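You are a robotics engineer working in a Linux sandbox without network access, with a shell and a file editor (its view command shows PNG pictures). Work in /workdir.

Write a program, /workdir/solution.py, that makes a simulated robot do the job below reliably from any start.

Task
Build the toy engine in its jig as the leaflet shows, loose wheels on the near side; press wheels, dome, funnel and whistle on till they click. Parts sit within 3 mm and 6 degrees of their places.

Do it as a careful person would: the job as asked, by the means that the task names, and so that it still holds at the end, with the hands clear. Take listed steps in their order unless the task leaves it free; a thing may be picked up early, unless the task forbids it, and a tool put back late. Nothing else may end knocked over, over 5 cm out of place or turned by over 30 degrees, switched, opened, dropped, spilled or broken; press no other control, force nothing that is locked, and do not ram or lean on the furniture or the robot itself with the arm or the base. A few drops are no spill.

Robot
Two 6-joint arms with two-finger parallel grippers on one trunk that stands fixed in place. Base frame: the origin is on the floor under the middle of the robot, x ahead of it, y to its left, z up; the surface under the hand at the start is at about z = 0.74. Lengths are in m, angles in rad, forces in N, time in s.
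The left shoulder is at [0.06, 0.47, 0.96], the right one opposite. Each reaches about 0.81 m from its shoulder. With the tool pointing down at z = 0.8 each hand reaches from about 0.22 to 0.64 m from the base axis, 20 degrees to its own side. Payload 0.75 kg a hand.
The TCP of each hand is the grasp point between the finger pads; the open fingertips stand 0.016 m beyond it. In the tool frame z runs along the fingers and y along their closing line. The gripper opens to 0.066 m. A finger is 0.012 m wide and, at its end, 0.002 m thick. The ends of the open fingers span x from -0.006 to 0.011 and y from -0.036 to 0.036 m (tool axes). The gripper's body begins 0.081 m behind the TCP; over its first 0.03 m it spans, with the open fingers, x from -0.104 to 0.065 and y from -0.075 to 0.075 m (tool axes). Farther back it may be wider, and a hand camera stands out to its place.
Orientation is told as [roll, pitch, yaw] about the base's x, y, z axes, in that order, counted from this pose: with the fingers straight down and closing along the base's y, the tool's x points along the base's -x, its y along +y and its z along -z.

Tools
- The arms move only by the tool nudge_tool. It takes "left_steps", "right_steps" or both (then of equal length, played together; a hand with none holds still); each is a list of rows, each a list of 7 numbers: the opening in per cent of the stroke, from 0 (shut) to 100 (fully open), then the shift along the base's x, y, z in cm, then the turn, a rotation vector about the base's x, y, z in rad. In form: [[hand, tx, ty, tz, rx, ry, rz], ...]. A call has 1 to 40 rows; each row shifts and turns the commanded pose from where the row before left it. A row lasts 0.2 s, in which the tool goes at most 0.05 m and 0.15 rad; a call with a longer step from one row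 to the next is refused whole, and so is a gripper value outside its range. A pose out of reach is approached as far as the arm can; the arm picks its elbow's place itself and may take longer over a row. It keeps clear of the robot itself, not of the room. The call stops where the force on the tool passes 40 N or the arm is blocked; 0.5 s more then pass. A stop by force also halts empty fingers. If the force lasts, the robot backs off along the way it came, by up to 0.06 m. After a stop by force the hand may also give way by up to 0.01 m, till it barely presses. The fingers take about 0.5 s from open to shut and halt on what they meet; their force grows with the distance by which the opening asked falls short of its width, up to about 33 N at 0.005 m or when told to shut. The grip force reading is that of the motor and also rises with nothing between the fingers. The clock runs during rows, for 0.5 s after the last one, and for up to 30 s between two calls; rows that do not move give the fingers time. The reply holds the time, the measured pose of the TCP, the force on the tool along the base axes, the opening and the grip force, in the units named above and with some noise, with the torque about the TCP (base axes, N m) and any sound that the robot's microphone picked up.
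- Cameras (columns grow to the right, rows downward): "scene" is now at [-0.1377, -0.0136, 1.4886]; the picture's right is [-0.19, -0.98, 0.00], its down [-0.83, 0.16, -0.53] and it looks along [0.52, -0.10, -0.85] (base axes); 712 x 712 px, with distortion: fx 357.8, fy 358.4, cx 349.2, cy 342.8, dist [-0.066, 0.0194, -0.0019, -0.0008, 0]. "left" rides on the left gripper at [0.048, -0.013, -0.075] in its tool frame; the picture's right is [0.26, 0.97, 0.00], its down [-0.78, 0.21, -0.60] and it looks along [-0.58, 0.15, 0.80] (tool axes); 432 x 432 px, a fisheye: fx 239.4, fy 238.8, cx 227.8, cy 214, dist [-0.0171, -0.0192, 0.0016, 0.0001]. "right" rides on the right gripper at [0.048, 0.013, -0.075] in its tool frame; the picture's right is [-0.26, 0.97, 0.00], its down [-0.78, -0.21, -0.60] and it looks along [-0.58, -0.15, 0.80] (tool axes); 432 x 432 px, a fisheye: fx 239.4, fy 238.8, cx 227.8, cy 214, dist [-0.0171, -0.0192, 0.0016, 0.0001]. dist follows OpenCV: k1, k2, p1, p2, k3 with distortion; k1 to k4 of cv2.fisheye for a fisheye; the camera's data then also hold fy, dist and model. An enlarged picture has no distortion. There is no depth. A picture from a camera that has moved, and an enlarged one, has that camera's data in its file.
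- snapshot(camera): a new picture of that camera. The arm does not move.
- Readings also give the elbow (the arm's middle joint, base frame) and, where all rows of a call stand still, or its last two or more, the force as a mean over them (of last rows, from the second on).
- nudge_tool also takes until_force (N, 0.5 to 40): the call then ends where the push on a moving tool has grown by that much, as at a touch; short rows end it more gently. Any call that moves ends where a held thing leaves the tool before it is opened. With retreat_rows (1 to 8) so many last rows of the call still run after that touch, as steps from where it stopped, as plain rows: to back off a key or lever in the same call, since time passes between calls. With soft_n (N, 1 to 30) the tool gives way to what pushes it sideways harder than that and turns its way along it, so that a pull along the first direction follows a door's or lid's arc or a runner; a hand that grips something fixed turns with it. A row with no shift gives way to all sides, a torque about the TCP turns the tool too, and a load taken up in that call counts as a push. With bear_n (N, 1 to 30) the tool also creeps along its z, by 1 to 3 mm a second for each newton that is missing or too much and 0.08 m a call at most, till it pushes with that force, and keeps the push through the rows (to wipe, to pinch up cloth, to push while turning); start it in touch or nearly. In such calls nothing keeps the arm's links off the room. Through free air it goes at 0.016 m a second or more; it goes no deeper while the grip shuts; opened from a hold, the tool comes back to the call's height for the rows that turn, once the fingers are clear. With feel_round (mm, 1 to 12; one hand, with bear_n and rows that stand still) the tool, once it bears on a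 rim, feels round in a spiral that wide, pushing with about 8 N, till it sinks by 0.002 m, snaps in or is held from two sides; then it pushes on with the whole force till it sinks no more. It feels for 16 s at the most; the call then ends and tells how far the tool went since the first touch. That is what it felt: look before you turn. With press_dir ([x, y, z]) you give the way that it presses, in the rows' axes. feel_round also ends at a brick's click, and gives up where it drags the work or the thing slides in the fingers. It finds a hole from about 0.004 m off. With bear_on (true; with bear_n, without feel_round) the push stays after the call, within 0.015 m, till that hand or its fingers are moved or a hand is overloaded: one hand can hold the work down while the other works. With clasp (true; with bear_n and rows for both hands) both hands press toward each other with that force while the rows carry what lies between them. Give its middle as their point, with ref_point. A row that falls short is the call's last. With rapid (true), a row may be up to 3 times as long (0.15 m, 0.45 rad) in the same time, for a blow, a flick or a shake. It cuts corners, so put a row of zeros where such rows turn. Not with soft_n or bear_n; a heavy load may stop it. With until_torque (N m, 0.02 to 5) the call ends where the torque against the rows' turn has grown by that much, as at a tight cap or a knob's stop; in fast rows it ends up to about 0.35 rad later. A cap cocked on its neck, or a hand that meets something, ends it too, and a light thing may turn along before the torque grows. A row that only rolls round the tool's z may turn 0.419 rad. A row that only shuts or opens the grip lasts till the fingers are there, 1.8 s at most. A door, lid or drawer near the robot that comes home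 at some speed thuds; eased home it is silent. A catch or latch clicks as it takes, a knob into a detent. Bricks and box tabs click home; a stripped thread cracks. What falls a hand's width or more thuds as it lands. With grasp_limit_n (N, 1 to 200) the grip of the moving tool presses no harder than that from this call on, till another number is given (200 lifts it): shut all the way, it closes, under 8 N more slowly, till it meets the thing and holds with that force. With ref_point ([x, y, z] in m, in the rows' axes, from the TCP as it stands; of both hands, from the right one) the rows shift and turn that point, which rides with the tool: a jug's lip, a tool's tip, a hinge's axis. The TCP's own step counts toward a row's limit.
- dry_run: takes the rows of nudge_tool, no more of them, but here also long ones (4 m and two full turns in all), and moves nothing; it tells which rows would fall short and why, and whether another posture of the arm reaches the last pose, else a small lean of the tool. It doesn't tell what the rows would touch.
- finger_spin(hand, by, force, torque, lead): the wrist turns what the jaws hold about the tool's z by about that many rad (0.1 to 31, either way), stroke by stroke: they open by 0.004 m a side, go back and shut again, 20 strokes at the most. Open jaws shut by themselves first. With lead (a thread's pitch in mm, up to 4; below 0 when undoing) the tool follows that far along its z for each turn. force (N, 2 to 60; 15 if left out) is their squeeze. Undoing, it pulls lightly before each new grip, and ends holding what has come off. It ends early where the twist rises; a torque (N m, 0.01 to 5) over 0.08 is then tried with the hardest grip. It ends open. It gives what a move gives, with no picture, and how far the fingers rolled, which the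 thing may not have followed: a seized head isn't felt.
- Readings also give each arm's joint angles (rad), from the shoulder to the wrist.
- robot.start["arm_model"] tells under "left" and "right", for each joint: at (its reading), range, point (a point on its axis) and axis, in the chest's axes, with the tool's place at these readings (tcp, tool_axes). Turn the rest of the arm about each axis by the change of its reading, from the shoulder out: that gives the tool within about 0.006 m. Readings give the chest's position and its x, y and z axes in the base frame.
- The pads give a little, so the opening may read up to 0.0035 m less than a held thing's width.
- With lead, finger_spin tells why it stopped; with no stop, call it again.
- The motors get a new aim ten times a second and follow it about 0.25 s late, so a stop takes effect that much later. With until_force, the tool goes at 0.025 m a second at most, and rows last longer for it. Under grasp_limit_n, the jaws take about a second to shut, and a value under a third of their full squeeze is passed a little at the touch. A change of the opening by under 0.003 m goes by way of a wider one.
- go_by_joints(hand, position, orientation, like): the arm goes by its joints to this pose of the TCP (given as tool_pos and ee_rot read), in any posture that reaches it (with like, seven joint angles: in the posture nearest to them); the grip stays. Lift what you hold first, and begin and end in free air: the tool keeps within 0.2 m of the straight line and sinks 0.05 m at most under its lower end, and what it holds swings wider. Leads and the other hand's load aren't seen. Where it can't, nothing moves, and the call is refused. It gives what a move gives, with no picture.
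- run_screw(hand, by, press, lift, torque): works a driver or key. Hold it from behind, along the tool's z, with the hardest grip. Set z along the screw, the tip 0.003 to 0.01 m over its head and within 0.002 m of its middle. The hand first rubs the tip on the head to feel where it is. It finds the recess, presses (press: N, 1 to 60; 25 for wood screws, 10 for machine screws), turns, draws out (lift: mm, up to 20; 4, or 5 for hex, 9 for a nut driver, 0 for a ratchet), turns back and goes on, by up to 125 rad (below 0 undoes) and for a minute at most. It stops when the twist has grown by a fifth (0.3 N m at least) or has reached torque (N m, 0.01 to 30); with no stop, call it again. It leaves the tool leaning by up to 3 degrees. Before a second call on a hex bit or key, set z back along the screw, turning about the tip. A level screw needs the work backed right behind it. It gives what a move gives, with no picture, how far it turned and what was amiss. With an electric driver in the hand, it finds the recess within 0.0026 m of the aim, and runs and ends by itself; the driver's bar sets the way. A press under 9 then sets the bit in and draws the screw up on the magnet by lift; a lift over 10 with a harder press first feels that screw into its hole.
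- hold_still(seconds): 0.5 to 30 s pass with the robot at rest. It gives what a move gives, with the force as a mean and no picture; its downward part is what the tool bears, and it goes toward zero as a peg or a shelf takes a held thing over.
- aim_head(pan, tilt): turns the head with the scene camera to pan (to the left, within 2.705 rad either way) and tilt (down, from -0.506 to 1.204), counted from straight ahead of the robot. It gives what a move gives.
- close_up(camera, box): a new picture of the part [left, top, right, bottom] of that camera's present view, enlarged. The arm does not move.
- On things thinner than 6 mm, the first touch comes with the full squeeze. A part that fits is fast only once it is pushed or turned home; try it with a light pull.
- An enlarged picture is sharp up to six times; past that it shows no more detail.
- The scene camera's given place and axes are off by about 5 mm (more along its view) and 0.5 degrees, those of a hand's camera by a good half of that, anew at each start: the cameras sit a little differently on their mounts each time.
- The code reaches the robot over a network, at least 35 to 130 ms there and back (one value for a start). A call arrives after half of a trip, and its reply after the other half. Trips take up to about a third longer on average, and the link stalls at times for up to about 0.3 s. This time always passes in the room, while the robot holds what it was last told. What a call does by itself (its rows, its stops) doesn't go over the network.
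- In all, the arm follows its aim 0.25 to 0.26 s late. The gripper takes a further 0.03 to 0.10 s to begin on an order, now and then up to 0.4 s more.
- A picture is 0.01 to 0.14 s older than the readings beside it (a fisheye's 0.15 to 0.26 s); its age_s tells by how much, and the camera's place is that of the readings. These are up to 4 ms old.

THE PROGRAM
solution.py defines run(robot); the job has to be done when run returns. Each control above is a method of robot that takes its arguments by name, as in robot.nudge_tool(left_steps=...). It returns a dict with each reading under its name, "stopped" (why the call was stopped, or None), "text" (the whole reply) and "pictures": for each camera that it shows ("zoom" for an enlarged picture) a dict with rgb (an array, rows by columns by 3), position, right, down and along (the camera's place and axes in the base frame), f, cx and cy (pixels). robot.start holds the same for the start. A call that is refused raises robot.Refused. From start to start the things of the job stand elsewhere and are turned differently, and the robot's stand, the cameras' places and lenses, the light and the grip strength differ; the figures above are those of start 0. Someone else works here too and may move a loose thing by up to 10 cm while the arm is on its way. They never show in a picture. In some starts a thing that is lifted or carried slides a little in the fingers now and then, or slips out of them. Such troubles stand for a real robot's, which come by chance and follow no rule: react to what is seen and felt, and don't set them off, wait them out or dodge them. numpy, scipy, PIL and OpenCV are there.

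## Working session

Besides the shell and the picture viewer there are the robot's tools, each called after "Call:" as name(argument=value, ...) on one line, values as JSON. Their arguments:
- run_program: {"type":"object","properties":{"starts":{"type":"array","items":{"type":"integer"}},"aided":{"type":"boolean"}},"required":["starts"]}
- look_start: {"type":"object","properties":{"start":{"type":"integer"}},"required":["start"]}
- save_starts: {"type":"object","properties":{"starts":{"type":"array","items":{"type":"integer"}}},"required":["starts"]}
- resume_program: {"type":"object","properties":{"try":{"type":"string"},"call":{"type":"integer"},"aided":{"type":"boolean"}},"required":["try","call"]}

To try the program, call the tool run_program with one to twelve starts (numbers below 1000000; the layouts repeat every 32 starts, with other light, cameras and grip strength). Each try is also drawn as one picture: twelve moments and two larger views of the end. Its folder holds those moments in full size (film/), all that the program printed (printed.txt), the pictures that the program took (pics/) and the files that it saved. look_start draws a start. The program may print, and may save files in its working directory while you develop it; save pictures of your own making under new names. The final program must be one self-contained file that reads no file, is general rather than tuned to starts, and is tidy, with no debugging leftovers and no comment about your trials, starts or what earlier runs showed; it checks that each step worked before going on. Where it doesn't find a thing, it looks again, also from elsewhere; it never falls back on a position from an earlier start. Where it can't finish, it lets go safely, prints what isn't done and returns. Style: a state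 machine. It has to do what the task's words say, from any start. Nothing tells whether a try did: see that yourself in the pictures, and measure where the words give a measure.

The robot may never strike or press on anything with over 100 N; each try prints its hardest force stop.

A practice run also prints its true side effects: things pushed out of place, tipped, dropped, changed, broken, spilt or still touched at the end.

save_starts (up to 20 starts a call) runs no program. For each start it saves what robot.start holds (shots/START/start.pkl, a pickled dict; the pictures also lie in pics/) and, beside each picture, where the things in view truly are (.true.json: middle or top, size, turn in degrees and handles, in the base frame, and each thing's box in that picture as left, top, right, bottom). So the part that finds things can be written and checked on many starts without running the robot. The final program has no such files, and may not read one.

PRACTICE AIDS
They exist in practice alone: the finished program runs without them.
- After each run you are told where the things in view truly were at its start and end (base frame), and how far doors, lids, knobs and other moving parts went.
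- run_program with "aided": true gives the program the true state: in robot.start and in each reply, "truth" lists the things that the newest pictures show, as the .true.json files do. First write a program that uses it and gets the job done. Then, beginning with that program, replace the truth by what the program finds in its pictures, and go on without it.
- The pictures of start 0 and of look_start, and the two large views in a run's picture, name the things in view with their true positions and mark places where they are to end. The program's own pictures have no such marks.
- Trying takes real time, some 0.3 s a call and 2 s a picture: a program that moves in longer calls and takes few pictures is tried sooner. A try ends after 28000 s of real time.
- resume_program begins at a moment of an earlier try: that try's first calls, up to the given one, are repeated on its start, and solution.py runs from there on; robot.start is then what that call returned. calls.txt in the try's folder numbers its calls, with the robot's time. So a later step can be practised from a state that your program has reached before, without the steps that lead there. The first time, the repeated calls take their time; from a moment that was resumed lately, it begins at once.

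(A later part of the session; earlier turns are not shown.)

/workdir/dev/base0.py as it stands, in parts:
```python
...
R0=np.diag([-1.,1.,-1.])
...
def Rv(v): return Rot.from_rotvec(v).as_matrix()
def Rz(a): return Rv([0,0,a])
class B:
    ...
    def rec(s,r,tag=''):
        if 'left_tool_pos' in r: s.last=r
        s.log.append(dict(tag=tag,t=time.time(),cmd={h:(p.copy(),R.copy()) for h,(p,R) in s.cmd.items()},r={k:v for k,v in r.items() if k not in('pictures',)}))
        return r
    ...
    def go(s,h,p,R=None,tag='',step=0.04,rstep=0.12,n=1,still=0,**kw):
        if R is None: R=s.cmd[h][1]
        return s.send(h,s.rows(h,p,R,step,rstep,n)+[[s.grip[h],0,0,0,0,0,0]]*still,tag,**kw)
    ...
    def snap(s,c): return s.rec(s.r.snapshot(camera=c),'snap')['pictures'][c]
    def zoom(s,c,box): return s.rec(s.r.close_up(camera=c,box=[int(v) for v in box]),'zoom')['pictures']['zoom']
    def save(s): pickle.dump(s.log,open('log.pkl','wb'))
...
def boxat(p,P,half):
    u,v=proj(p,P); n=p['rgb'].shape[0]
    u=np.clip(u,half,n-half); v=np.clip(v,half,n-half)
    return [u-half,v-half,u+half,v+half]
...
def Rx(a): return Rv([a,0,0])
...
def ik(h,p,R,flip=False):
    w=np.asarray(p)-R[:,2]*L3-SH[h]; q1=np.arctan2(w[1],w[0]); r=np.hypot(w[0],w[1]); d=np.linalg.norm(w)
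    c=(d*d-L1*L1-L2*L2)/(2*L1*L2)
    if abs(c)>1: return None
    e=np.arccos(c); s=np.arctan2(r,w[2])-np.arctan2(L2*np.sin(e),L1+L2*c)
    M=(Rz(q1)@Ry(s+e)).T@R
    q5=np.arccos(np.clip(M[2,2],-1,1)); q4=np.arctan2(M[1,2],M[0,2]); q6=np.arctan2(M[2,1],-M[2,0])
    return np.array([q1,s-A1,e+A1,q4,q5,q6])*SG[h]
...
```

View /workdir/tmp/m1.png

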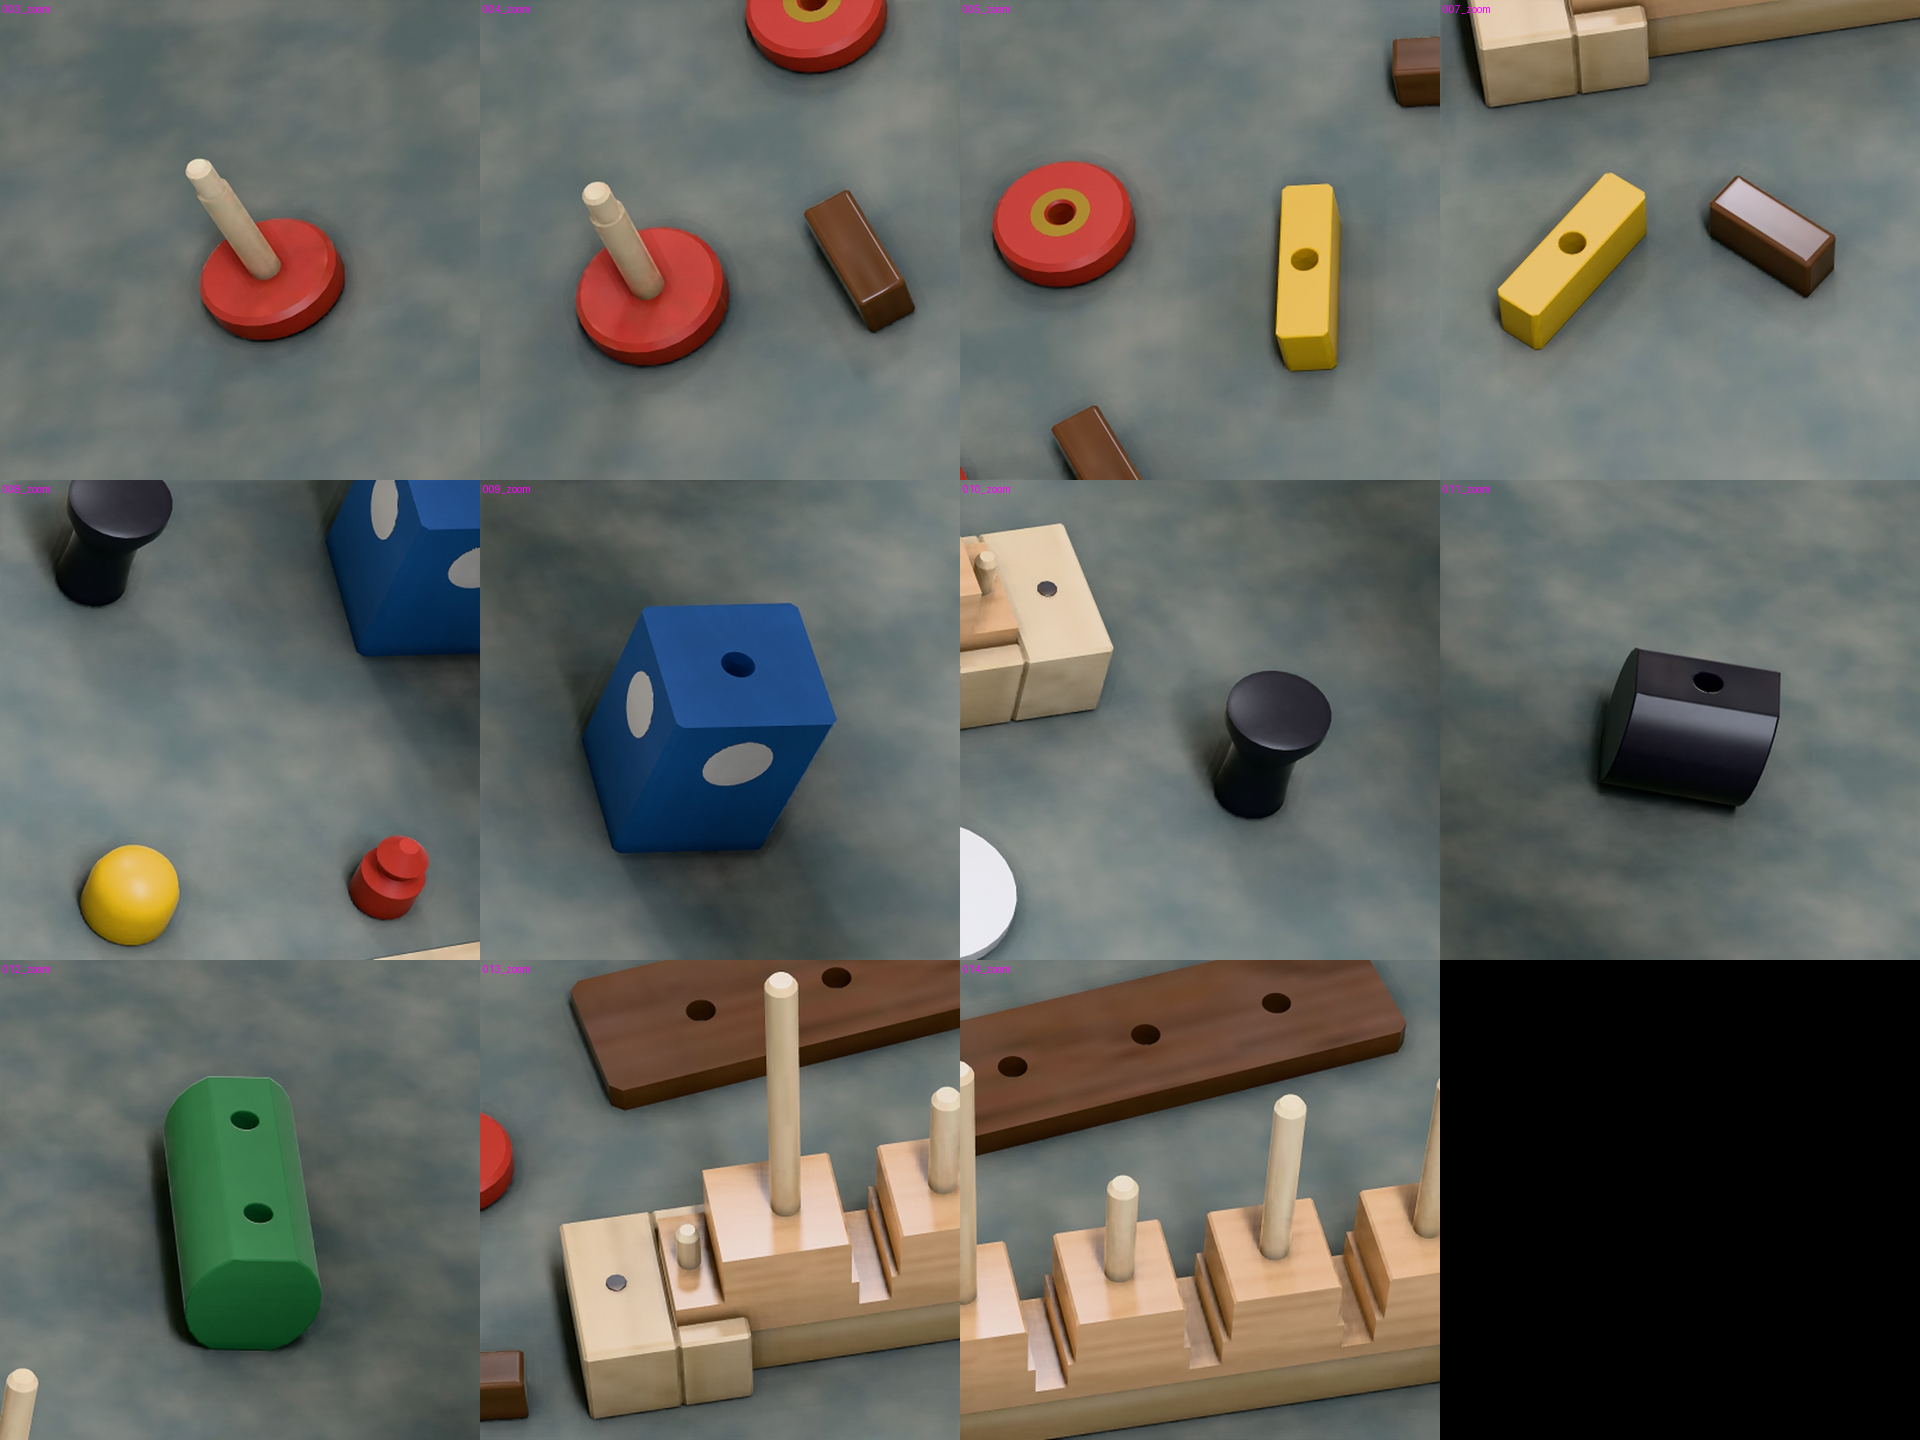

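View /workdir/tmp/m.png

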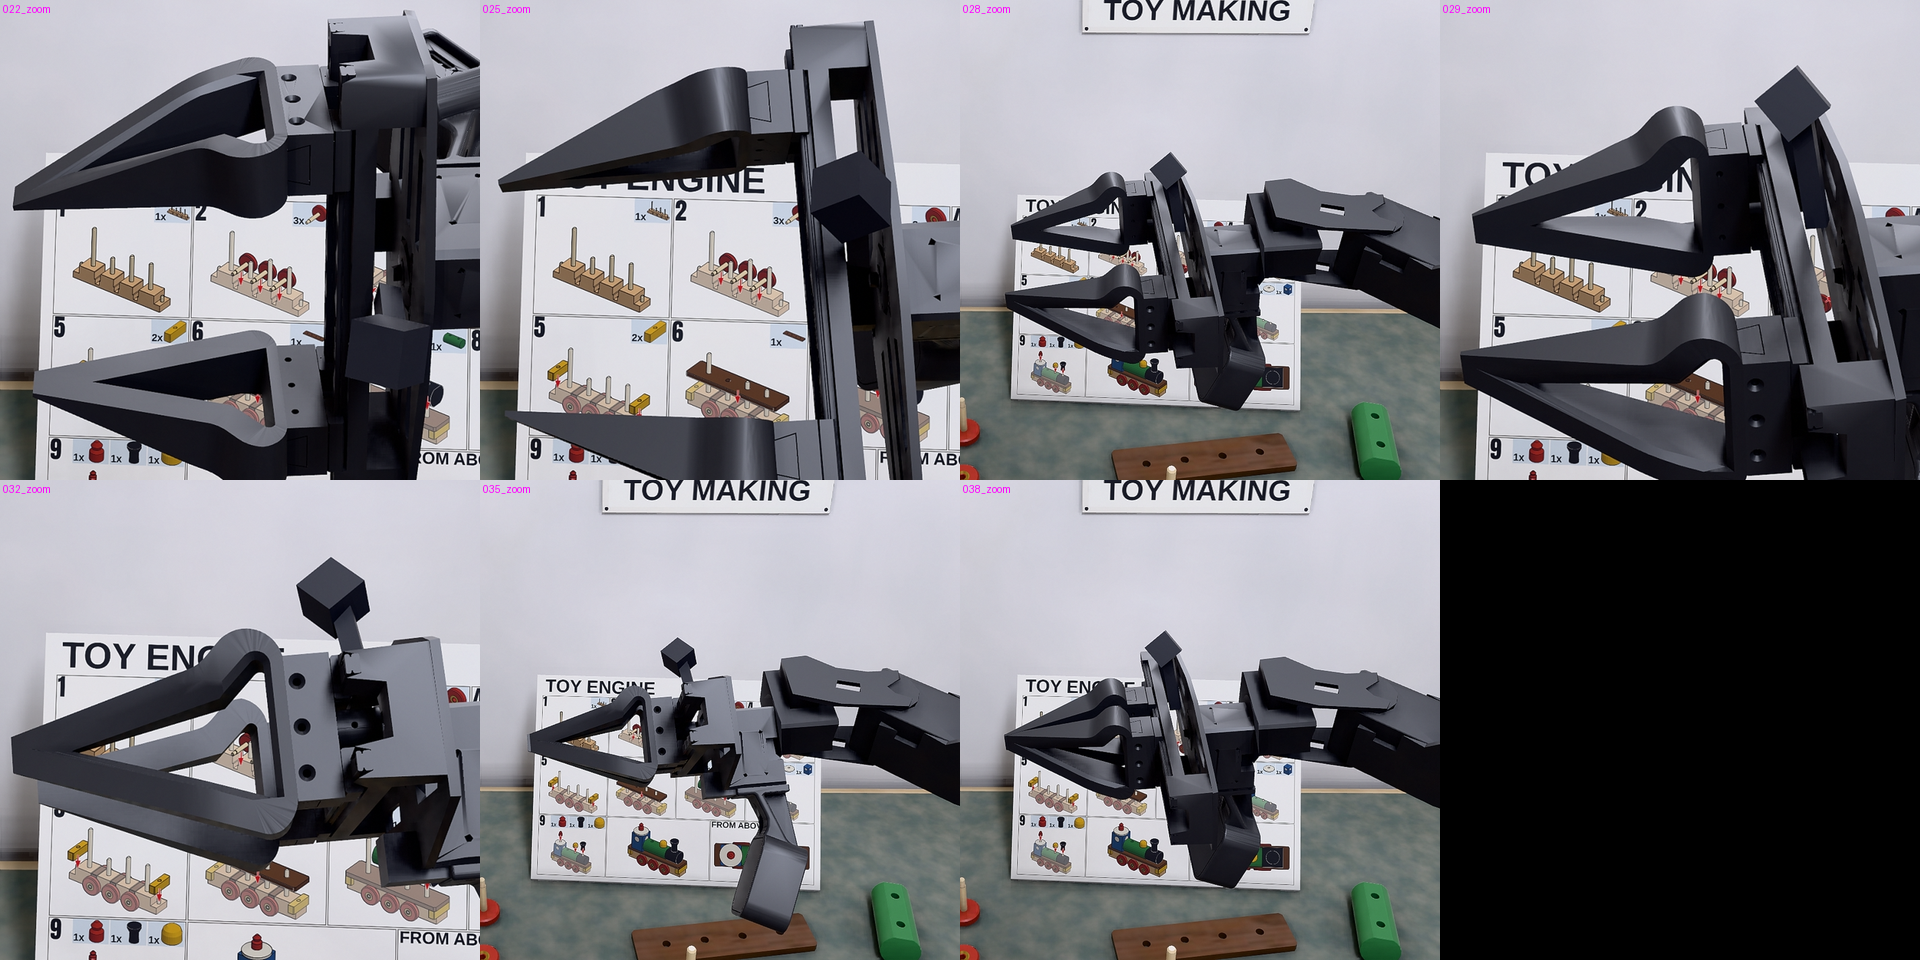

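```bash
cd /workdir && cat > tmp/t.py <<'EOF'
exec(open('/workdir/dev/base0.py').read())
import json
np.set_printoptions(precision=1,suppress=True,linewidth=150)
def cam(n): 
    p=json.load(open(f'/workdir/runs/005_start0/pics/{n:03d}_zoom.json')); return {k:np.array(v) for k,v in p.items()}
def bp(n,u,v,ax,val,ox=0,oy=0):
    p=cam(n); u=(u-ox)*712/480; v=(v-oy)*712/480
    d=p['right']*(u-p['cx'])/p['f']+p['down']*(v-p['cy'])/p['f']+p['along']
    return (p['position']+d*(val/1000-p['position'][ax])/d[ax])*1000
o=(480,960)
print('block bottom',bp(13,594,1417,2,740,*o),bp(13,684,1406,2,740,*o),bp(13,752,1394,2,740,*o),'base',bp(13,754,1368,2,740,*o),bp(13,958,1339,2,740,*o))
xb=bp(13,594,1417,2,740,*o)[0]; xc=bp(13,754,1368,2,740,*o)[0]
for nm,u,v in (('blocktop',586,1360),('b2',677,1348),('cheektop',751,1338),('cheektop',682,1347)): print(nm,bp(13,u,v,0,xb,*o))
zt=bp(13,586,1360,0,xb,*o)[2]
print('far',bp(13,562,1224,2,zt,*o),bp(13,650,1213,2,zt,*o),'screw',bp(13,616,1282,2,zt,*o))
for nm,u,v in (('base top',754,1326),('step',675,1309),('step',723,1302),('top',717,1258),('top',849,1242),('sl',852,1282),('sl',858,1281),('sl',860,1302),('sl',889,1298),('sl',891,1273),('sl',895,1271),('top',895,1235)): print(nm,bp(13,u,v,0,xc,*o))
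zt=bp(13,717,1258,0,xc,*o)[2]
print('far',bp(13,703,1171,2,zt,*o),bp(13,829,1155,2,zt,*o))
for nm,u,v in (('peg1top',781,982),('peg1base',787,1207),('small top',687,1231),('small base',688,1262),('peg2',946,1095)): print(nm,bp(13,u,v,0,xc+20,*o))
o=(960,960)
for nm,u,v in (('peg2',1123,1184),('peg2b',1119,1272),('peg3',1290,1103),('3b',1275,1250)): print(nm,bp(14,u,v,0,xc+20,*o))
print('plate holes',bp(13,700,1010,2,750,480,960),bp(13,836,977,2,750,480,960),bp(14,1012,1066,2,750,*o),bp(14,1145,1034,2,750,*o),bp(14,1276,1002,2,750,*o))
EOF
python3 tmp/t.py
```

```text
block bottom [451.  -48.2 740. ] [449.8 -78.2 740. ] [ 450.4 -101.3  740. ] base [ 461.1 -103.9  740. ] [ 460.2 -173.7  740. ]
blocktop [451.  -47.7 769.8]
b2 [451.  -77.4 768.9]
cheektop [ 451.  -101.7  768.3]
cheektop [451. -79. 769.]
far [509.9 -48.4 769.8] [509.  -77.9 769.8] screw [481.5 -62.2 769.8]
base top [ 461.1 -104.4  761.7]
step [461.1 -78.8 776.1]
step [461.1 -94.5 776. ]
top [461.1 -93.3 797.7]
top [ 461.1 -136.1  795.9]
sl [ 461.1 -137.2  776.3]
sl [ 461.1 -139.2  776.3]
sl [ 461.1 -139.9  765.7]
sl [ 461.1 -149.7  765.5]
sl [ 461.1 -150.1  777.8]
sl [ 461.1 -151.4  778.5]
top [ 461.1 -151.1  796. ]
far [498.5 -95.2 797.7] [ 497.4 -136.7  797.7]
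peg1top [ 481.1 -119.2  891.4]
peg1base [ 481.1 -119.6  794.1]
small top [481.1 -86.7 789.8]
small base [481.1 -86.3 774.8]
peg2 [ 481.1 -170.9  834.7]
peg2 [ 481.1 -171.3  834.4]
peg2b [ 481.1 -171.4  794.2]
peg3 [ 481.1 -223.2  859.1]
3b [ 481.1 -223.7  793.7]
plate holes [ 619.3 -112.9  750. ] [ 626.3 -164.4  750. ] [ 626.3 -164.3  750. ] [ 633.1 -215.7  750. ] [ 640.2 -267.1  750. ]
```

```bash
cd /workdir && mkdir -p src && cat > src/a_math.py <<'EOF'
"""Builds the wooden toy engine in its jig, in the order of the leaflet.

The head camera finds the jig and the parts. Every grasp and every fitting is then steered by the
camera on the hand, which matches the outlines of the jig, the parts and its own fingers.
Lengths are in metres unless a table says millimetres; poses are 4 x 4 matrices.
"""
import itertools

import cv2
import numpy as np
from scipy.spatial import ConvexHull

MM = 1e-3
DEG = np.pi / 180
X, Y, Z = np.eye(3)
HANDS = ("left", "right")


# ----------------------------------------------------------------------------- poses

def unit(v):
    v = np.asarray(v, float)
    return v / np.maximum(np.linalg.norm(v, axis=-1, keepdims=True), 1e-12)


def rot(vector):
    return cv2.Rodrigues(np.asarray(vector, float))[0]


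def rotvec(matrix):
    sine = 0.5 * np.array([matrix[2, 1] - matrix[1, 2], matrix[0, 2] - matrix[2, 0], matrix[1, 0] - matrix[0, 1]])
    angle = np.arctan2(np.linalg.norm(sine), 0.5 * (np.trace(matrix) - 1))
    if angle > 3.1:
        return cv2.Rodrigues(np.ascontiguousarray(matrix))[0].ravel()
    return unit(sine) * angle


def turn_between(a, b):
    """The shortest rotation vector that takes direction a to direction b."""
    axis = np.cross(a, b)
    return unit(axis) * np.arctan2(np.linalg.norm(axis), np.dot(a, b))


def pose(position=(0, 0, 0), rotation=None):
    out = np.eye(4)
    out[:3, 3] = position
    if rotation is not None:
        out[:3, :3] = rotation
    return out


def inv(p):
    return pose(-p[:3, :3].T @ p[:3, 3], p[:3, :3].T)


def apply(p, points):
    return np.asarray(points) @ p[:3, :3].T + p[:3, 3]


def shifted(p, shift):
    return pose(p[:3, 3] + shift, p[:3, :3])


def motion(step, pivot):
    """The rigid motion that turns by step[3:] about the pivot and then shifts by step[:3]."""
    turn = rot(step[3:])
    return pose(pivot - turn @ pivot + step[:3], turn)


def difference(a, b):
    """The shift and rotation vector that lead from pose b to pose a."""
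    return np.r_[a[:3, 3] - b[:3, 3], rotvec(a[:3, :3] @ b[:3, :3].T)]


def stepped(p, step):
    return motion(step, p[:3, 3]) @ p


def norm(v):
    return float(np.linalg.norm(v))


def wrap(angle):
    return (angle + np.pi) % (2 * np.pi) - np.pi


EOF
cat > src/b_shape.py <<'EOF'
# ----------------------------------------------------------------------------- shapes

SMOOTH, RIDGE, VALLEY = range(3)


class Shape:
    """Edges for matching with a picture, and convex solids for hiding and for collisions.

    The building methods take millimetres."""

    def __init__(self):
        self.ends, self.normals, self.kinds = np.zeros((0, 2, 3)), np.zeros((0, 2, 3)), np.zeros(0, int)
        self.solids, self.corners = [], []

    def mesh(self, vertices, faces):
        vertices = np.asarray(vertices, float) * MM
        sides, rows = {}, []
        for face in faces:
            loop = vertices[face]
            normal = np.cross(loop - loop[0], np.roll(loop, -1, 0) - loop[0]).sum(0)
            if norm(normal) > 1e-12:
                for a, b in zip(face, face[1:] + face[:1]):
                    sides[a, b] = unit(normal)
        for (a, b), left in sides.items():
            right = sides.get((b, a))
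            if a < b and right is not None and left @ right < 0.9999:
                convex = np.cross(left, right) @ (vertices[b] - vertices[a]) > 0
                if left @ right < 0.9:
                    rows.append((a, b, left, right, RIDGE if convex else VALLEY))
                elif convex:
                    rows.append((a, b, left, right, SMOOTH))
        self.ends = np.r_[self.ends, [vertices[[r[0], r[1]]] for r in rows]]
        self.normals = np.r_[self.normals, [r[2:4] for r in rows]]
        self.kinds = np.r_[self.kinds, [r[4] for r in rows]]
        return self

    def solid(self, points):
        points = np.asarray(points, float).reshape(-1, 3) * MM
        hull = ConvexHull(points)
        self.solids.append(np.unique(hull.equations.round(6), axis=0))
        self.corners.append(points[hull.vertices])
        return self

    def loft(self, rings, solid=True):
        """Joins rings of points, each counter-clockwise as seen from the last one."""
        n = len(rings[0])
        faces = [list(range(n))[::-1], [(len(rings) - 1) * n + i for i in range(n)]]
        for k, i in itertools.product(range(len(rings) - 1), range(n)):
            faces.append([k * n + i, k * n + (i + 1) % n, (k + 1) * n + (i + 1) % n, (k + 1) * n + i])
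        self.mesh(np.concatenate(rings), faces)
        return self.solid(rings) if solid else self

    def slab(self, x, y, z, corner=0.0, bevel=0.0):
        """A box over the given ranges, with cut upright corners and bevelled top and bottom edges."""
        def ring(height, inset):
            (x0, x1), (y0, y1) = (x[0] + inset, x[1] - inset), (y[0] + inset, y[1] - inset)
            c = corner - 0.586 * inset
            if corner == 0:
                return np.array([(x0, y0, height), (x1, y0, height), (x1, y1, height), (x0, y1, height)])
            return np.array([(a, b, height) for a, b in ((x0 + c, y0), (x1 - c, y0), (x1, y0 + c), (x1, y1 - c),
                                                         (x1 - c, y1), (x0 + c, y1), (x0, y1 - c), (x0, y0 + c))])
        levels = [(z[0], bevel), (z[0] + bevel, 0), (z[1] - bevel, 0), (z[1], bevel)] if bevel else zip(z, (0, 0))
        return self.loft([ring(*level) for level in levels])

    def prism(self, outline, x, solid=True):
        """An outline in (y, z), counter-clockwise, drawn out over a range of x."""
        return self.loft([np.array([(end, a, b) for a, b in outline]) for end in x], solid)

    def lathe(self, profile, at=(0, 0), pieces=None):
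        """A profile of (radius, z) from the bottom up; pieces are the index ranges of its convex parts."""
        self.loft([circle(radius, height, at, 36) for radius, height in profile], solid=False)
        for first, last in pieces or [(0, len(profile) - 1)]:
            self.solid([circle(radius, height, at, 16) for radius, height in profile[first:last + 1]])
        return self

    def mark(self, loop, normal):
        """A closed line on a flat face: the rim of a hole or of a painted spot."""
        loop = np.asarray(loop, float) * MM
        self.ends = np.r_[self.ends, np.stack([loop, np.roll(loop, -1, 0)], 1)]
        self.normals = np.r_[self.normals, np.tile(normal, (len(loop), 2, 1))]
        self.kinds = np.r_[self.kinds, [RIDGE] * len(loop)]
        return self

    def holes(self, radius, places, bottom, top):
        for at in places:
            self.mark(circle(radius, top, at), Z).mark(circle(radius, bottom, at), -Z)
        return self


def circle(radius, height, at=(0, 0), count=24):
    angles = np.arange(count) * 2 * np.pi / count
    return np.c_[at[0] + radius * np.cos(angles), at[1] + radius * np.sin(angles), np.full(count, height)]


class Body:
    """A shape at a pose."""

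    def __init__(self, shape, place, colour=None):
        self.shape, self.pose, self.colour = shape, place, colour

    def hides(self, eye, points, skin=0.25 * MM):
        """Which of the points the body hides from the eye."""
        back = inv(self.pose)
        eye, points = apply(back, eye), apply(back, points)
        rays = points - eye
        directions, hidden = unit(rays), np.zeros(len(points), bool)
        for planes, corners in zip(self.shape.solids, self.shape.corners):
            centre = corners.mean(0)
            miss = np.linalg.norm(np.cross(directions, centre - eye), axis=1)
            near = np.flatnonzero(~hidden & (miss < np.linalg.norm(corners - centre, axis=1).max()))
            if len(near):
                height = planes[:, :3] @ eye + planes[:, 3] + skin
                slope = rays[near] @ planes[:, :3].T
                crossing = -height / np.where(np.abs(slope) < 1e-12, 1e-12, slope)
                enter = np.where(slope < 0, crossing, 0).max(1)
                leave = np.where(slope >= 0, crossing, 1).min(1)
                hidden[near] = np.maximum(enter, 0) < np.minimum(leave, 1)
        return hidden


EOF
cat > dev/meas.py <<'EOF'
"""multi-view parametric edge fit, for measuring dimensions"""
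import json,glob,pickle
from PIL import Image
for f in ('a_math','b_shape'): exec(open(f'/workdir/src/{f}.py').read())
np.set_printoptions(precision=2,suppress=True,linewidth=170)
def load(run,n):
    f=glob.glob(f'/workdir/runs/{run}/pics/{n:03d}_*.png' if isinstance(n,int) else f'/workdir/runs/{run}/pics/{n}.png')[0]
    p={k:(np.array(v) if isinstance(v,list) else v) for k,v in json.load(open(f[:-4]+'.json')).items()}
    p['rgb']=np.array(Image.open(f).convert('RGB'))
    U,_,V=np.linalg.svd(np.c_[p['right'],p['down'],p['along']]); p['T']=pose(p['position'],U@V); return p
def prj(p,C):
    x,y,z=C.T
    if p.get('model')=='fisheye':
        r=np.hypot(x,y); th=np.arctan2(r,z); k=p['dist']; t=th*(1+k[0]*th**2+k[1]*th**4+k[2]*th**6+k[3]*th**8)/np.maximum(r,1e-9)
        return np.stack([p['f']*x*t+p['cx'],p['fy']*y*t+p['cy']],-1)
    a,b=x/z,y/z
    if 'dist' not in p: return np.stack([p['f']*a+p['cx'],p['f']*b+p['cy']],-1)
    k1,k2,p1,p2,k3=p['dist']; r2=a*a+b*b; s=1+k1*r2+k2*r2*r2
    return np.stack([p['f']*(a*s+2*p1*a*b+p2*(r2+2*a*a))+p['cx'],p['fy']*(b*s+p1*(r2+2*b*b)+2*p2*a*b)+p['cy']],-1)
def samples(p,shape,T,occ=(),sp=5):
    """T: shape in camera frame"""
    eye=inv(T)[:3,3]; mid=shape.ends.mean(1); fr=np.einsum('ekj,ej->ek',shape.normals,eye-mid)>0
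    use=np.where(shape.kinds==SMOOTH,fr[:,0]!=fr[:,1],np.where(shape.kinds==RIDGE,fr.any(1),fr.all(1)))
    use&=apply(T,mid)[:,2]>0.01
    idx=np.flatnonzero(use); L=np.linalg.norm(prj(p,apply(T,shape.ends[idx,0]))-prj(p,apply(T,shape.ends[idx,1])),axis=1)
    n=np.minimum(np.floor(L/sp+np.random.RandomState(0).rand(len(L))).astype(int),300); e=np.repeat(idx,n); t=np.concatenate([(np.arange(k)+.5)/k for k in n if k])
    P=apply(T,pts(shape,e,t)); ok=~Body(shape,T).hides(np.zeros(3),P)
    for o in occ: ok&=~o.hides(np.zeros(3),P,skin=-0.5*MM)
    uv=prj(p,P); N=p['rgb'].shape[0]; ok&=(uv>3).all(1)&(uv<N-4).all(1)&(P[:,2]>0.01)
    e,t,P,uv=e[ok],t[ok],P[ok],uv[ok]
    d=unit(prj(p,P+1e-4*unit((shape.ends[e,1]-shape.ends[e,0])@T[:3,:3].T))-uv)
    return e,t,uv,np.c_[d[:,1],-d[:,0]]
def pts(shape,e,t): return shape.ends[e,0]*(1-t[:,None])+shape.ends[e,1]*t[:,None]
def profile(p,uv,nr,L):
    if 'im' not in p: p['im']=cv2.GaussianBlur(np.sqrt(p['rgb'].astype(np.float32)+8)*22,(0,0),0.7)
    s=np.arange(-L-1,L+1.1,0.5); tg=np.c_[-nr[:,1],nr[:,0]]; v=0
    for k in (-2,-1,0,1,2):
        q=(uv[:,None]+nr[:,None]*s[None,:,None]+k*tg[:,None]).astype(np.float32)
        v=v+cv2.remap(p['im'],q[...,0],q[...,1],cv2.INTER_LINEAR,borderMode=cv2.BORDER_REPLICATE)/5
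    g=np.linalg.norm(v[:,2:]-v[:,:-2],axis=2); a,b,c=g[:,:-2],g[:,1:-1],g[:,2:]
    pk=(b>a)&(b>=c)&(b>2.0); off=s[2:-2]+np.where(pk,0.25*(a-c)/np.minimum(a-2*b+c,-1e-6),0)
    return off,np.where(pk,b/(b+8),0)
def draw(p,uv,w=None,scale=1):
    im=cv2.resize(p['rgb'],None,fx=scale,fy=scale,interpolation=cv2.INTER_CUBIC)
    for i,(u,v) in enumerate(uv):
        cv2.circle(im,(int(((u+.5)*scale-.5)*16),int(((v+.5)*scale-.5)*16)),14,(0,255,0) if w is None or w[i]>0.1 else (255,0,255),-1,cv2.LINE_AA,4)
    return im
def fit(build,par,free,views,Ts,sig=(8,6,4,3,2,1.5,1,1,0.8),occ=None,prior=None,place=None):
    """views: pictures; Ts: shape-in-camera poses (free); place(par,i) overrides them"""
    par=dict(par); Ts=[T.copy() for T in Ts]; p0=dict(par); T0=[T.copy() for T in Ts]
    for s in sig:
        fr=free if s<=3 else []
        sh=build(par); alt=[build({**par,k:par[k]+0.02}) for k in fr]; n=len(fr); npose=0 if place else 6
        H=np.zeros((n+npose*len(views),)*2); g=np.zeros(len(H)); info=[]
        for i,(p,T) in enumerate(zip(views,Ts)):
            if place: T=Ts[i]=place(par,i)
            e,t,uv,nr=samples(p,sh,T,occ[i] if occ else ()); P=apply(T,pts(sh,e,t)); c=P.mean(0)
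            off,st=profile(p,uv,nr,int(3*s+2)); k=st*np.exp(-off**2/(2*s*s)); w=k.sum(1); r=(k*off).sum(1)/(w+1e-9); w=w/(w+0.15)
            J=np.zeros((len(e),len(H)))
            for j,a in enumerate(alt): J[:,j]=((prj(p,apply(place({**par,fr[j]:par[fr[j]]+0.02},i) if place else T,pts(a,e,t)))-uv)*nr).sum(1)/0.02
            for j in range(npose): J[:,n+6*i+j]=((prj(p,apply(motion(np.eye(6)[j]*1e-5,c),P))-uv)*nr).sum(1)/1e-5
            H+=J.T@(J*w[:,None]); g+=J.T@(w*r); info.append((c,uv,w,r))
            if npose:
                pr=np.array(prior[i] if prior else [.02]*3+[.1]*3)/max(1,s); sl=slice(n+6*i,n+6*i+6)
                H[sl,sl]+=np.diag(1/pr**2); d=T0[i]@inv(T); g[sl]+=np.r_[apply(d,c)-c,rotvec(d[:3,:3])]/pr**2
        for j,k in enumerate(fr): H[j,j]+=2; g[j]+=1*(p0[k]-par[k])
        if not len(H): continue
        x=np.linalg.solve(H,g)
        for j,k in enumerate(fr): par[k]+=x[j]
        for i in range(len(views) if npose else 0): Ts[i]=motion(x[n+6*i:n+6*i+6],info[i][0])@Ts[i]
    sd=np.sqrt(np.diag(np.linalg.inv(H)))
    if free: print({k:(round(float(par[k]),2),round(float(sd[j]),2)) for j,k in enumerate(free)})
    return par,Ts,info
def sheet(views,info,cols=3,size=640,out='/workdir/tmp/m.png'):
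    rows=(len(views)+cols-1)//cols; W=Image.new('RGB',(cols*size,rows*size))
    for i,(p,f) in enumerate(zip(views,info)): W.paste(Image.fromarray(draw(p,f[1],f[2],size/p['rgb'].shape[0])),((i%cols)*size,(i//cols)*size))
    W.save(out)
EOF
cat > dev/mjig.py <<'EOF'
exec(open('/workdir/dev/meas.py').read())
par=dict(w=19,base=20,top=55,step=35,end=119.5,sh=103,uw=7.7,uz=36,lw=5.3,lz=25,pr=5,h1=151,h2=95,h3=119,h4=119,ch=1.8,cz=3,sy=111,sr=3.5,sz=49,b0=120.5,b1=150,bw=29.5,bz=29,c0=96.5,c1=119,cw0=20,cw1=29.5,ckz=28,scy=135,scr=3.2,bbw=19,bev=1.0)
def build(p):
    g=type('o',(),p); s=Shape()
    o=[(-g.end,g.base),(g.end,g.base),(g.end,g.step),(g.sh,g.step),(g.sh,g.top)]
    for c in (52,0,-52): o+=[(c+g.uw,g.top),(c+g.uw,g.uz),(c+g.lw,g.uz),(c+g.lw,g.lz),(c-g.lw,g.lz),(c-g.lw,g.uz),(c-g.uw,g.uz),(c-g.uw,g.top)]
    o+=[(-g.sh,g.top),(-g.sh,g.step),(-g.end,g.step)]
    s.prism(o,(-g.w,g.w),solid=False)
    def box(x,y,z): s.solid(list(itertools.product(x,y,z)))
    W=(-g.w,g.w); box(W,(-g.end,g.end),(g.base,g.lz))
    for a,b,c,d in ((-g.end,-52-g.lw,-g.sh,-52-g.uw),(-52+g.lw,-g.lw,-52+g.uw,-g.uw),(g.lw,52-g.lw,g.uw,52-g.uw),(52+g.lw,g.end,52+g.uw,g.sh)):
        box(W,(a,b),(g.lz-1,g.step)); box(W,(c,d),(g.step-1,g.top))
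    s.slab((-g.bbw,g.bbw),(-g.end,g.end),(0,g.base))
    for y,h in ((78,g.h1),(26,g.h2),(-26,g.h3),(-78,g.h4)): s.lathe([(g.pr,g.top-1),(g.pr,h-g.cz),(g.pr-g.ch,h)],(0,y))
    for k in (1,-1):
        s.lathe([(g.sr,g.step-1),(g.sr,g.sz-2),(g.sr-1.3,g.sz)],(0,k*g.sy))
        s.slab((-g.bw,g.bw),sorted((k*g.b0,k*g.b1)),(0,g.bz)); s.mark(circle(g.scr,g.bz+.3,(0,k*g.scy)),Z)
        for j in (1,-1): s.slab(sorted((j*g.cw0,j*g.cw1)),sorted((k*g.c0,k*g.c1)),(0,g.ckz))
    return s
if __name__=='__main__':
    J=pose([.4805,-.1975,.74],rot(Z*0.0))
    V=[load('005_start0',n) for n in (13,14,15)]+[load('002_start0',8)]+[load('004_start0',n) for n in (4,10,15,21,26)]
    _,Ts,info=fit(build,par,[],V,[inv(p['T'])@J for p in V],sig=(20,16,12,10,8,8,6,6,4,4,3,2,2))
    sheet(V,info)
    pickle.dump(Ts,open('/workdir/tmp/Ts.pkl','wb'))
    for p,T in zip(V,Ts): d=difference(J@inv(T),p['T']); print(d[:3]*1000,d[3:]/DEG)
EOF
time python3 dev/mjig.py
```

```text
[-13.22 -12.25 -12.94] [ 0.18 -1.09  0.9 ]
[-13.16   2.44 -18.01] [-0.33 -1.34  0.04]
[  1.89  10.69 -19.19] [-0.74 -0.73 -0.51]
[-16.58  -1.11 -12.09] [-0.14 -1.24  0.26]
[-4.32 -2.51 -2.05] [-2.16 -2.03  2.44]
[ 4.76 -2.26  0.3 ] [-1.83 -1.08  2.77]
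[-31.83  18.66   5.54] [-5.04 -8.87  2.87]
[ 15.12 -10.17   2.11] [-0.64  2.5   3.52]
[ 1.83 -6.41  0.12] [1.54 0.1  2.52]
real	0m15.391s
user	0m21.275s
sys	0m1.412s
```

View /workdir/tmp/m.png

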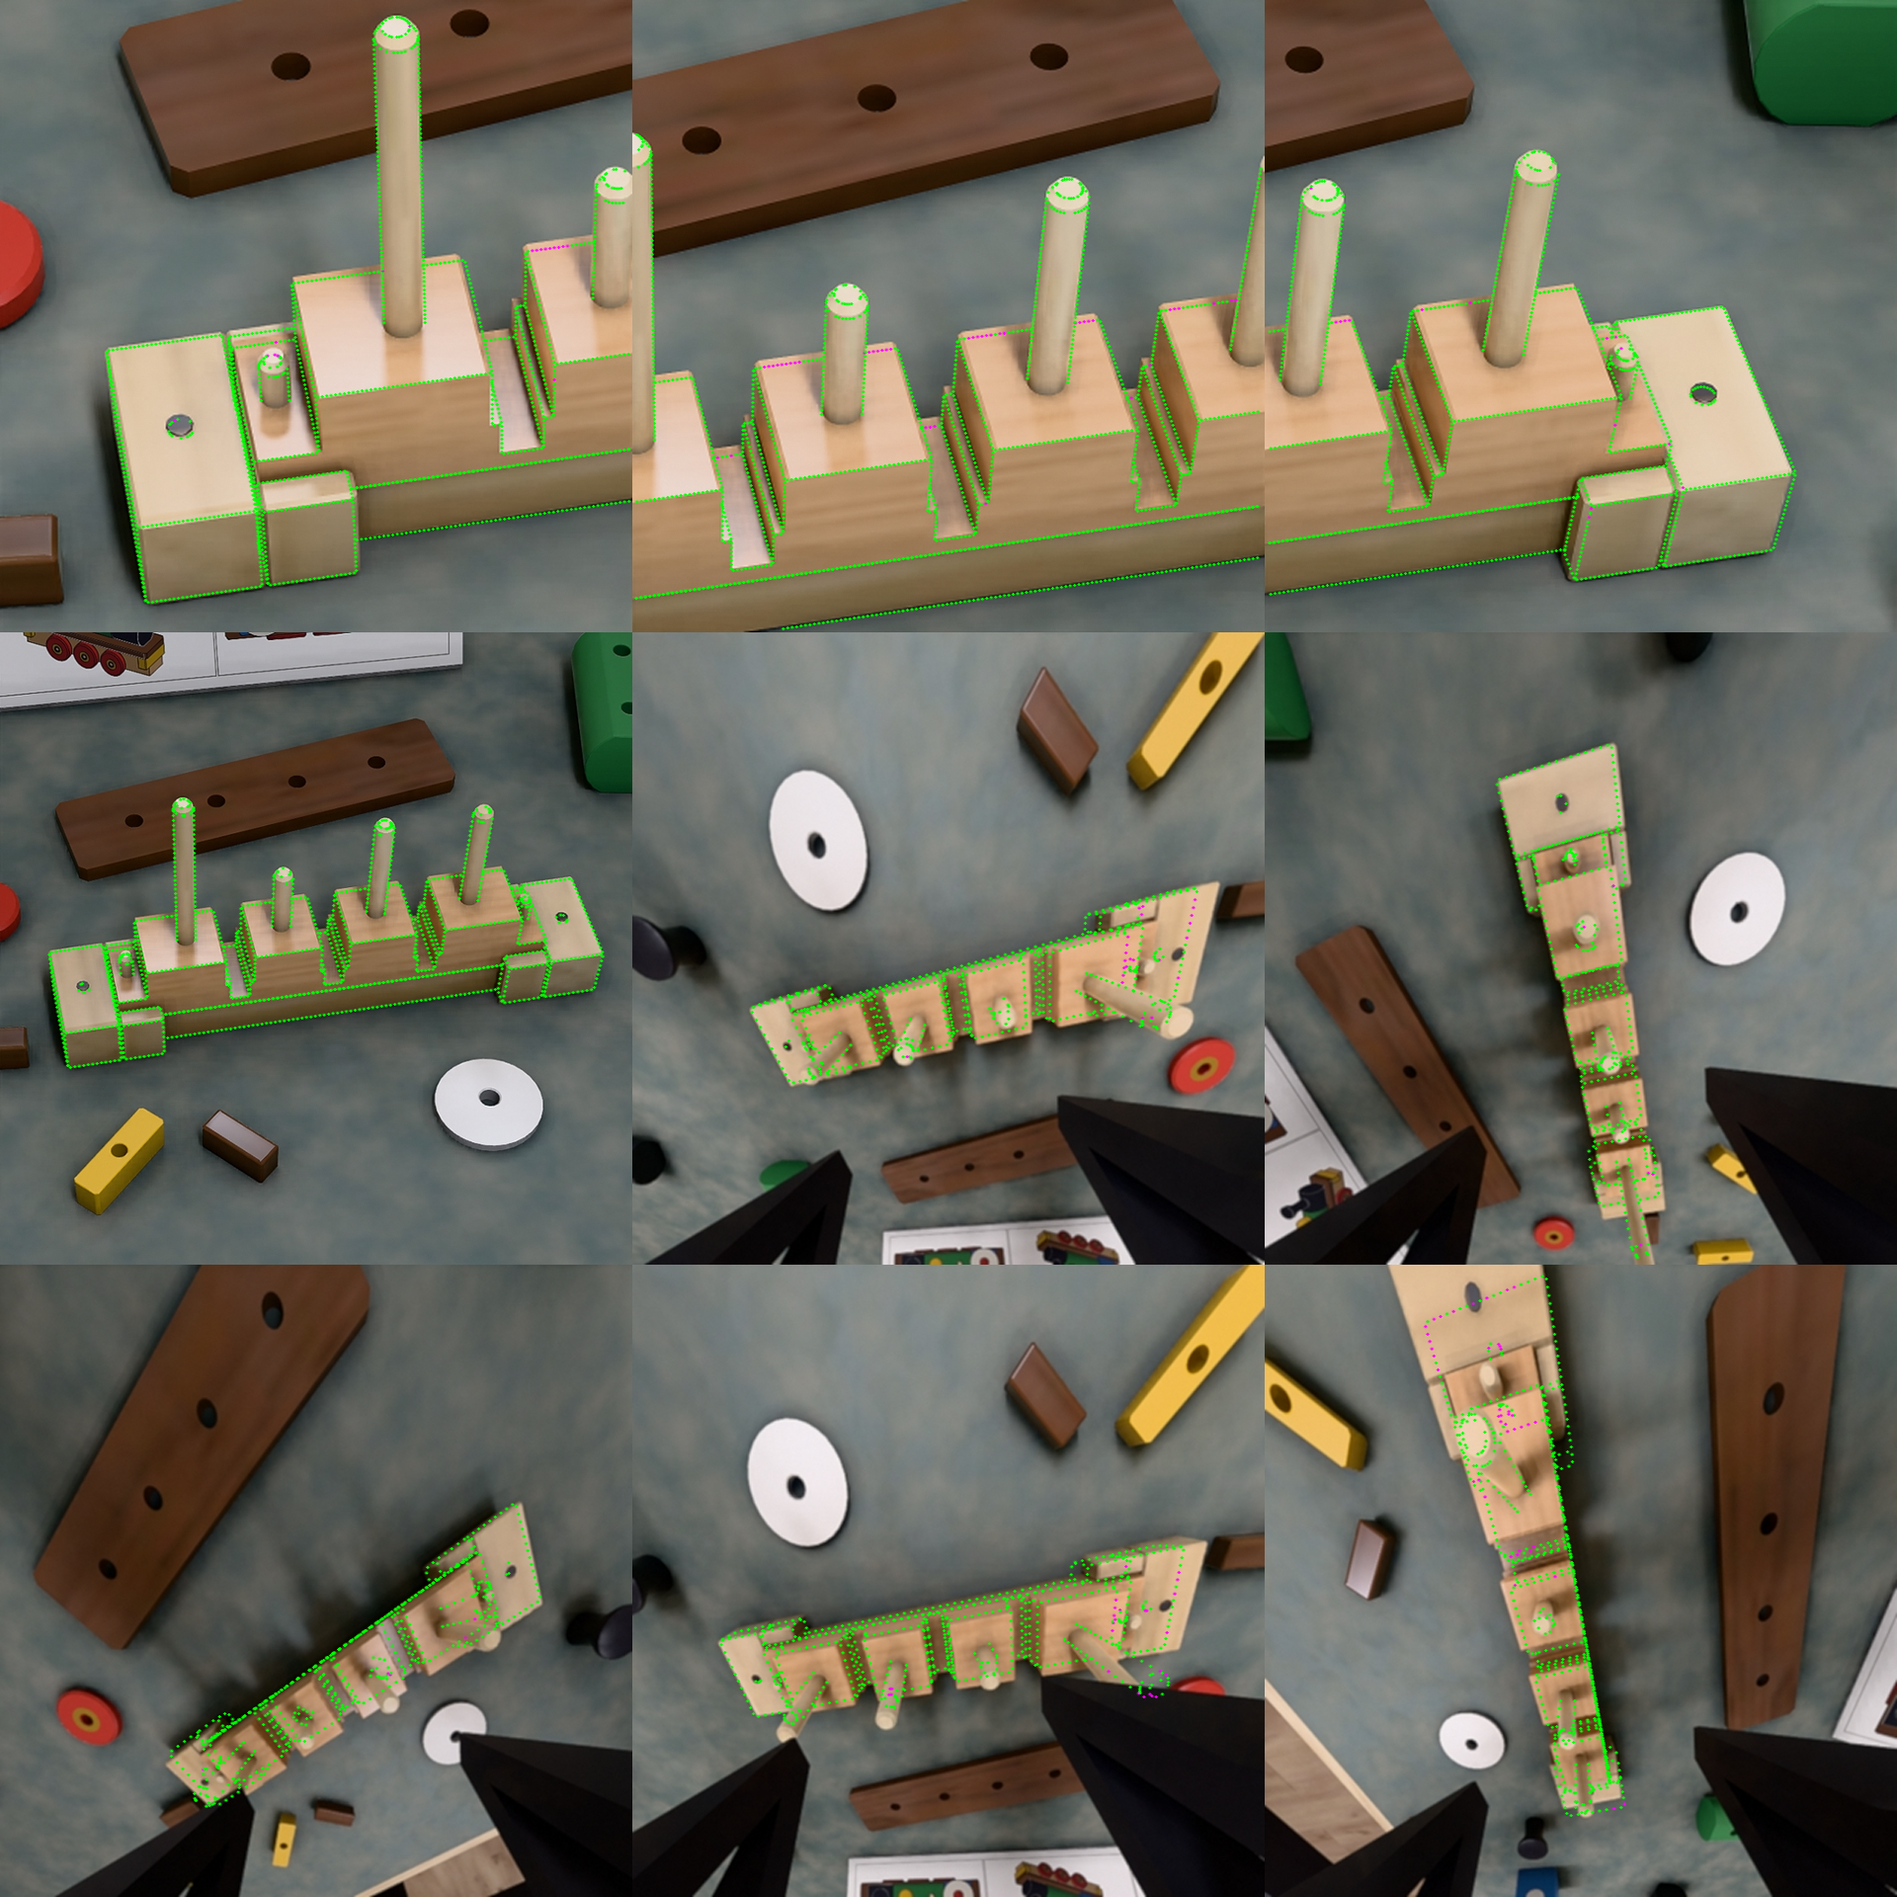

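```bash
cd /workdir && cat > dev/e3.py <<'EOF'
def run(robot):
    b=B(robot); rs=np.random.RandomState(1)
    b.go('left',[0.25,0.55,1.12],R0); b.go('right',[0.25,-0.55,1.12],R0)
    s=b.snap('scene')
    pan=robot.start['head pan, tilt'][0]; yc=pan*0.7
    for x in (0.62,0.36):
        for y in (0.36,0,-0.36): b.zoom('scene',boxat(s,[x,y+yc,0.75],s['f']*(0.24 if x>.5 else 0.29)))
    b.zoom('scene',boxat(s,[0.48,yc,0.79],s['f']*0.22))
    for h,k in (('right',-1),('left',1)):
        n=0
        while n<16:
            p=np.array([rs.uniform(.3,.52),yc+k*rs.uniform(-.08,.25),rs.uniform(.94,.98)])
            t=rs.uniform(0,0.75); az=rs.uniform(-1,1)+np.arctan2(p[1]-k*.47,p[0]-.06)
            R=Rv(np.array([np.sin(az),-np.cos(az),0])*t)@Rz(rs.uniform(-1.6,1.6)-k*.6)@R0
            q=ik(h,p,R)
            if q is None or q[2]<0.5 or abs(q[3])>1.6 or q[4]<0.4 or q[4]>2.0 or abs(q[5])>2.5: continue
            c=p+R@[.048,0,-.075]; d=np.array([.48,yc,.78])-c
            if (R@[-.58,0,.8])@d/np.linalg.norm(d)<0.75: continue
            n+=1
            b.go(h,p,R,still=2); b.snap(h)
        b.go(h,[0.25,k*0.55,1.12],R0)
    if abs(pan+0.194)<0.01 or abs(pan-0.028)<0.01:
        for p0,R in (([0.45,-0.2,0.95],R0),([0.45,0.0,0.95],Rx(0.6)@Rz(1.57)@R0)):
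            b.go('right',p0,R,still=3,tag='fr')
            for ax in range(3):
                for d in [1]*8+[-1]*16+[1]*14: b.go('right',b.cmd['right'][0]+np.eye(3)[ax]*d*.001,tag='fr')
            for i in range(6): b.rec(robot.hold_still(seconds=2),'fr')
            for i in range(30): b.go('right',p0+rs.randn(3)*.01,Rv(rs.randn(3)*.03)@R,tag='fr')
    b.save()
EOF
cat dev/base0.py dev/e3.py > solution.py
```

```text
(no output)
```

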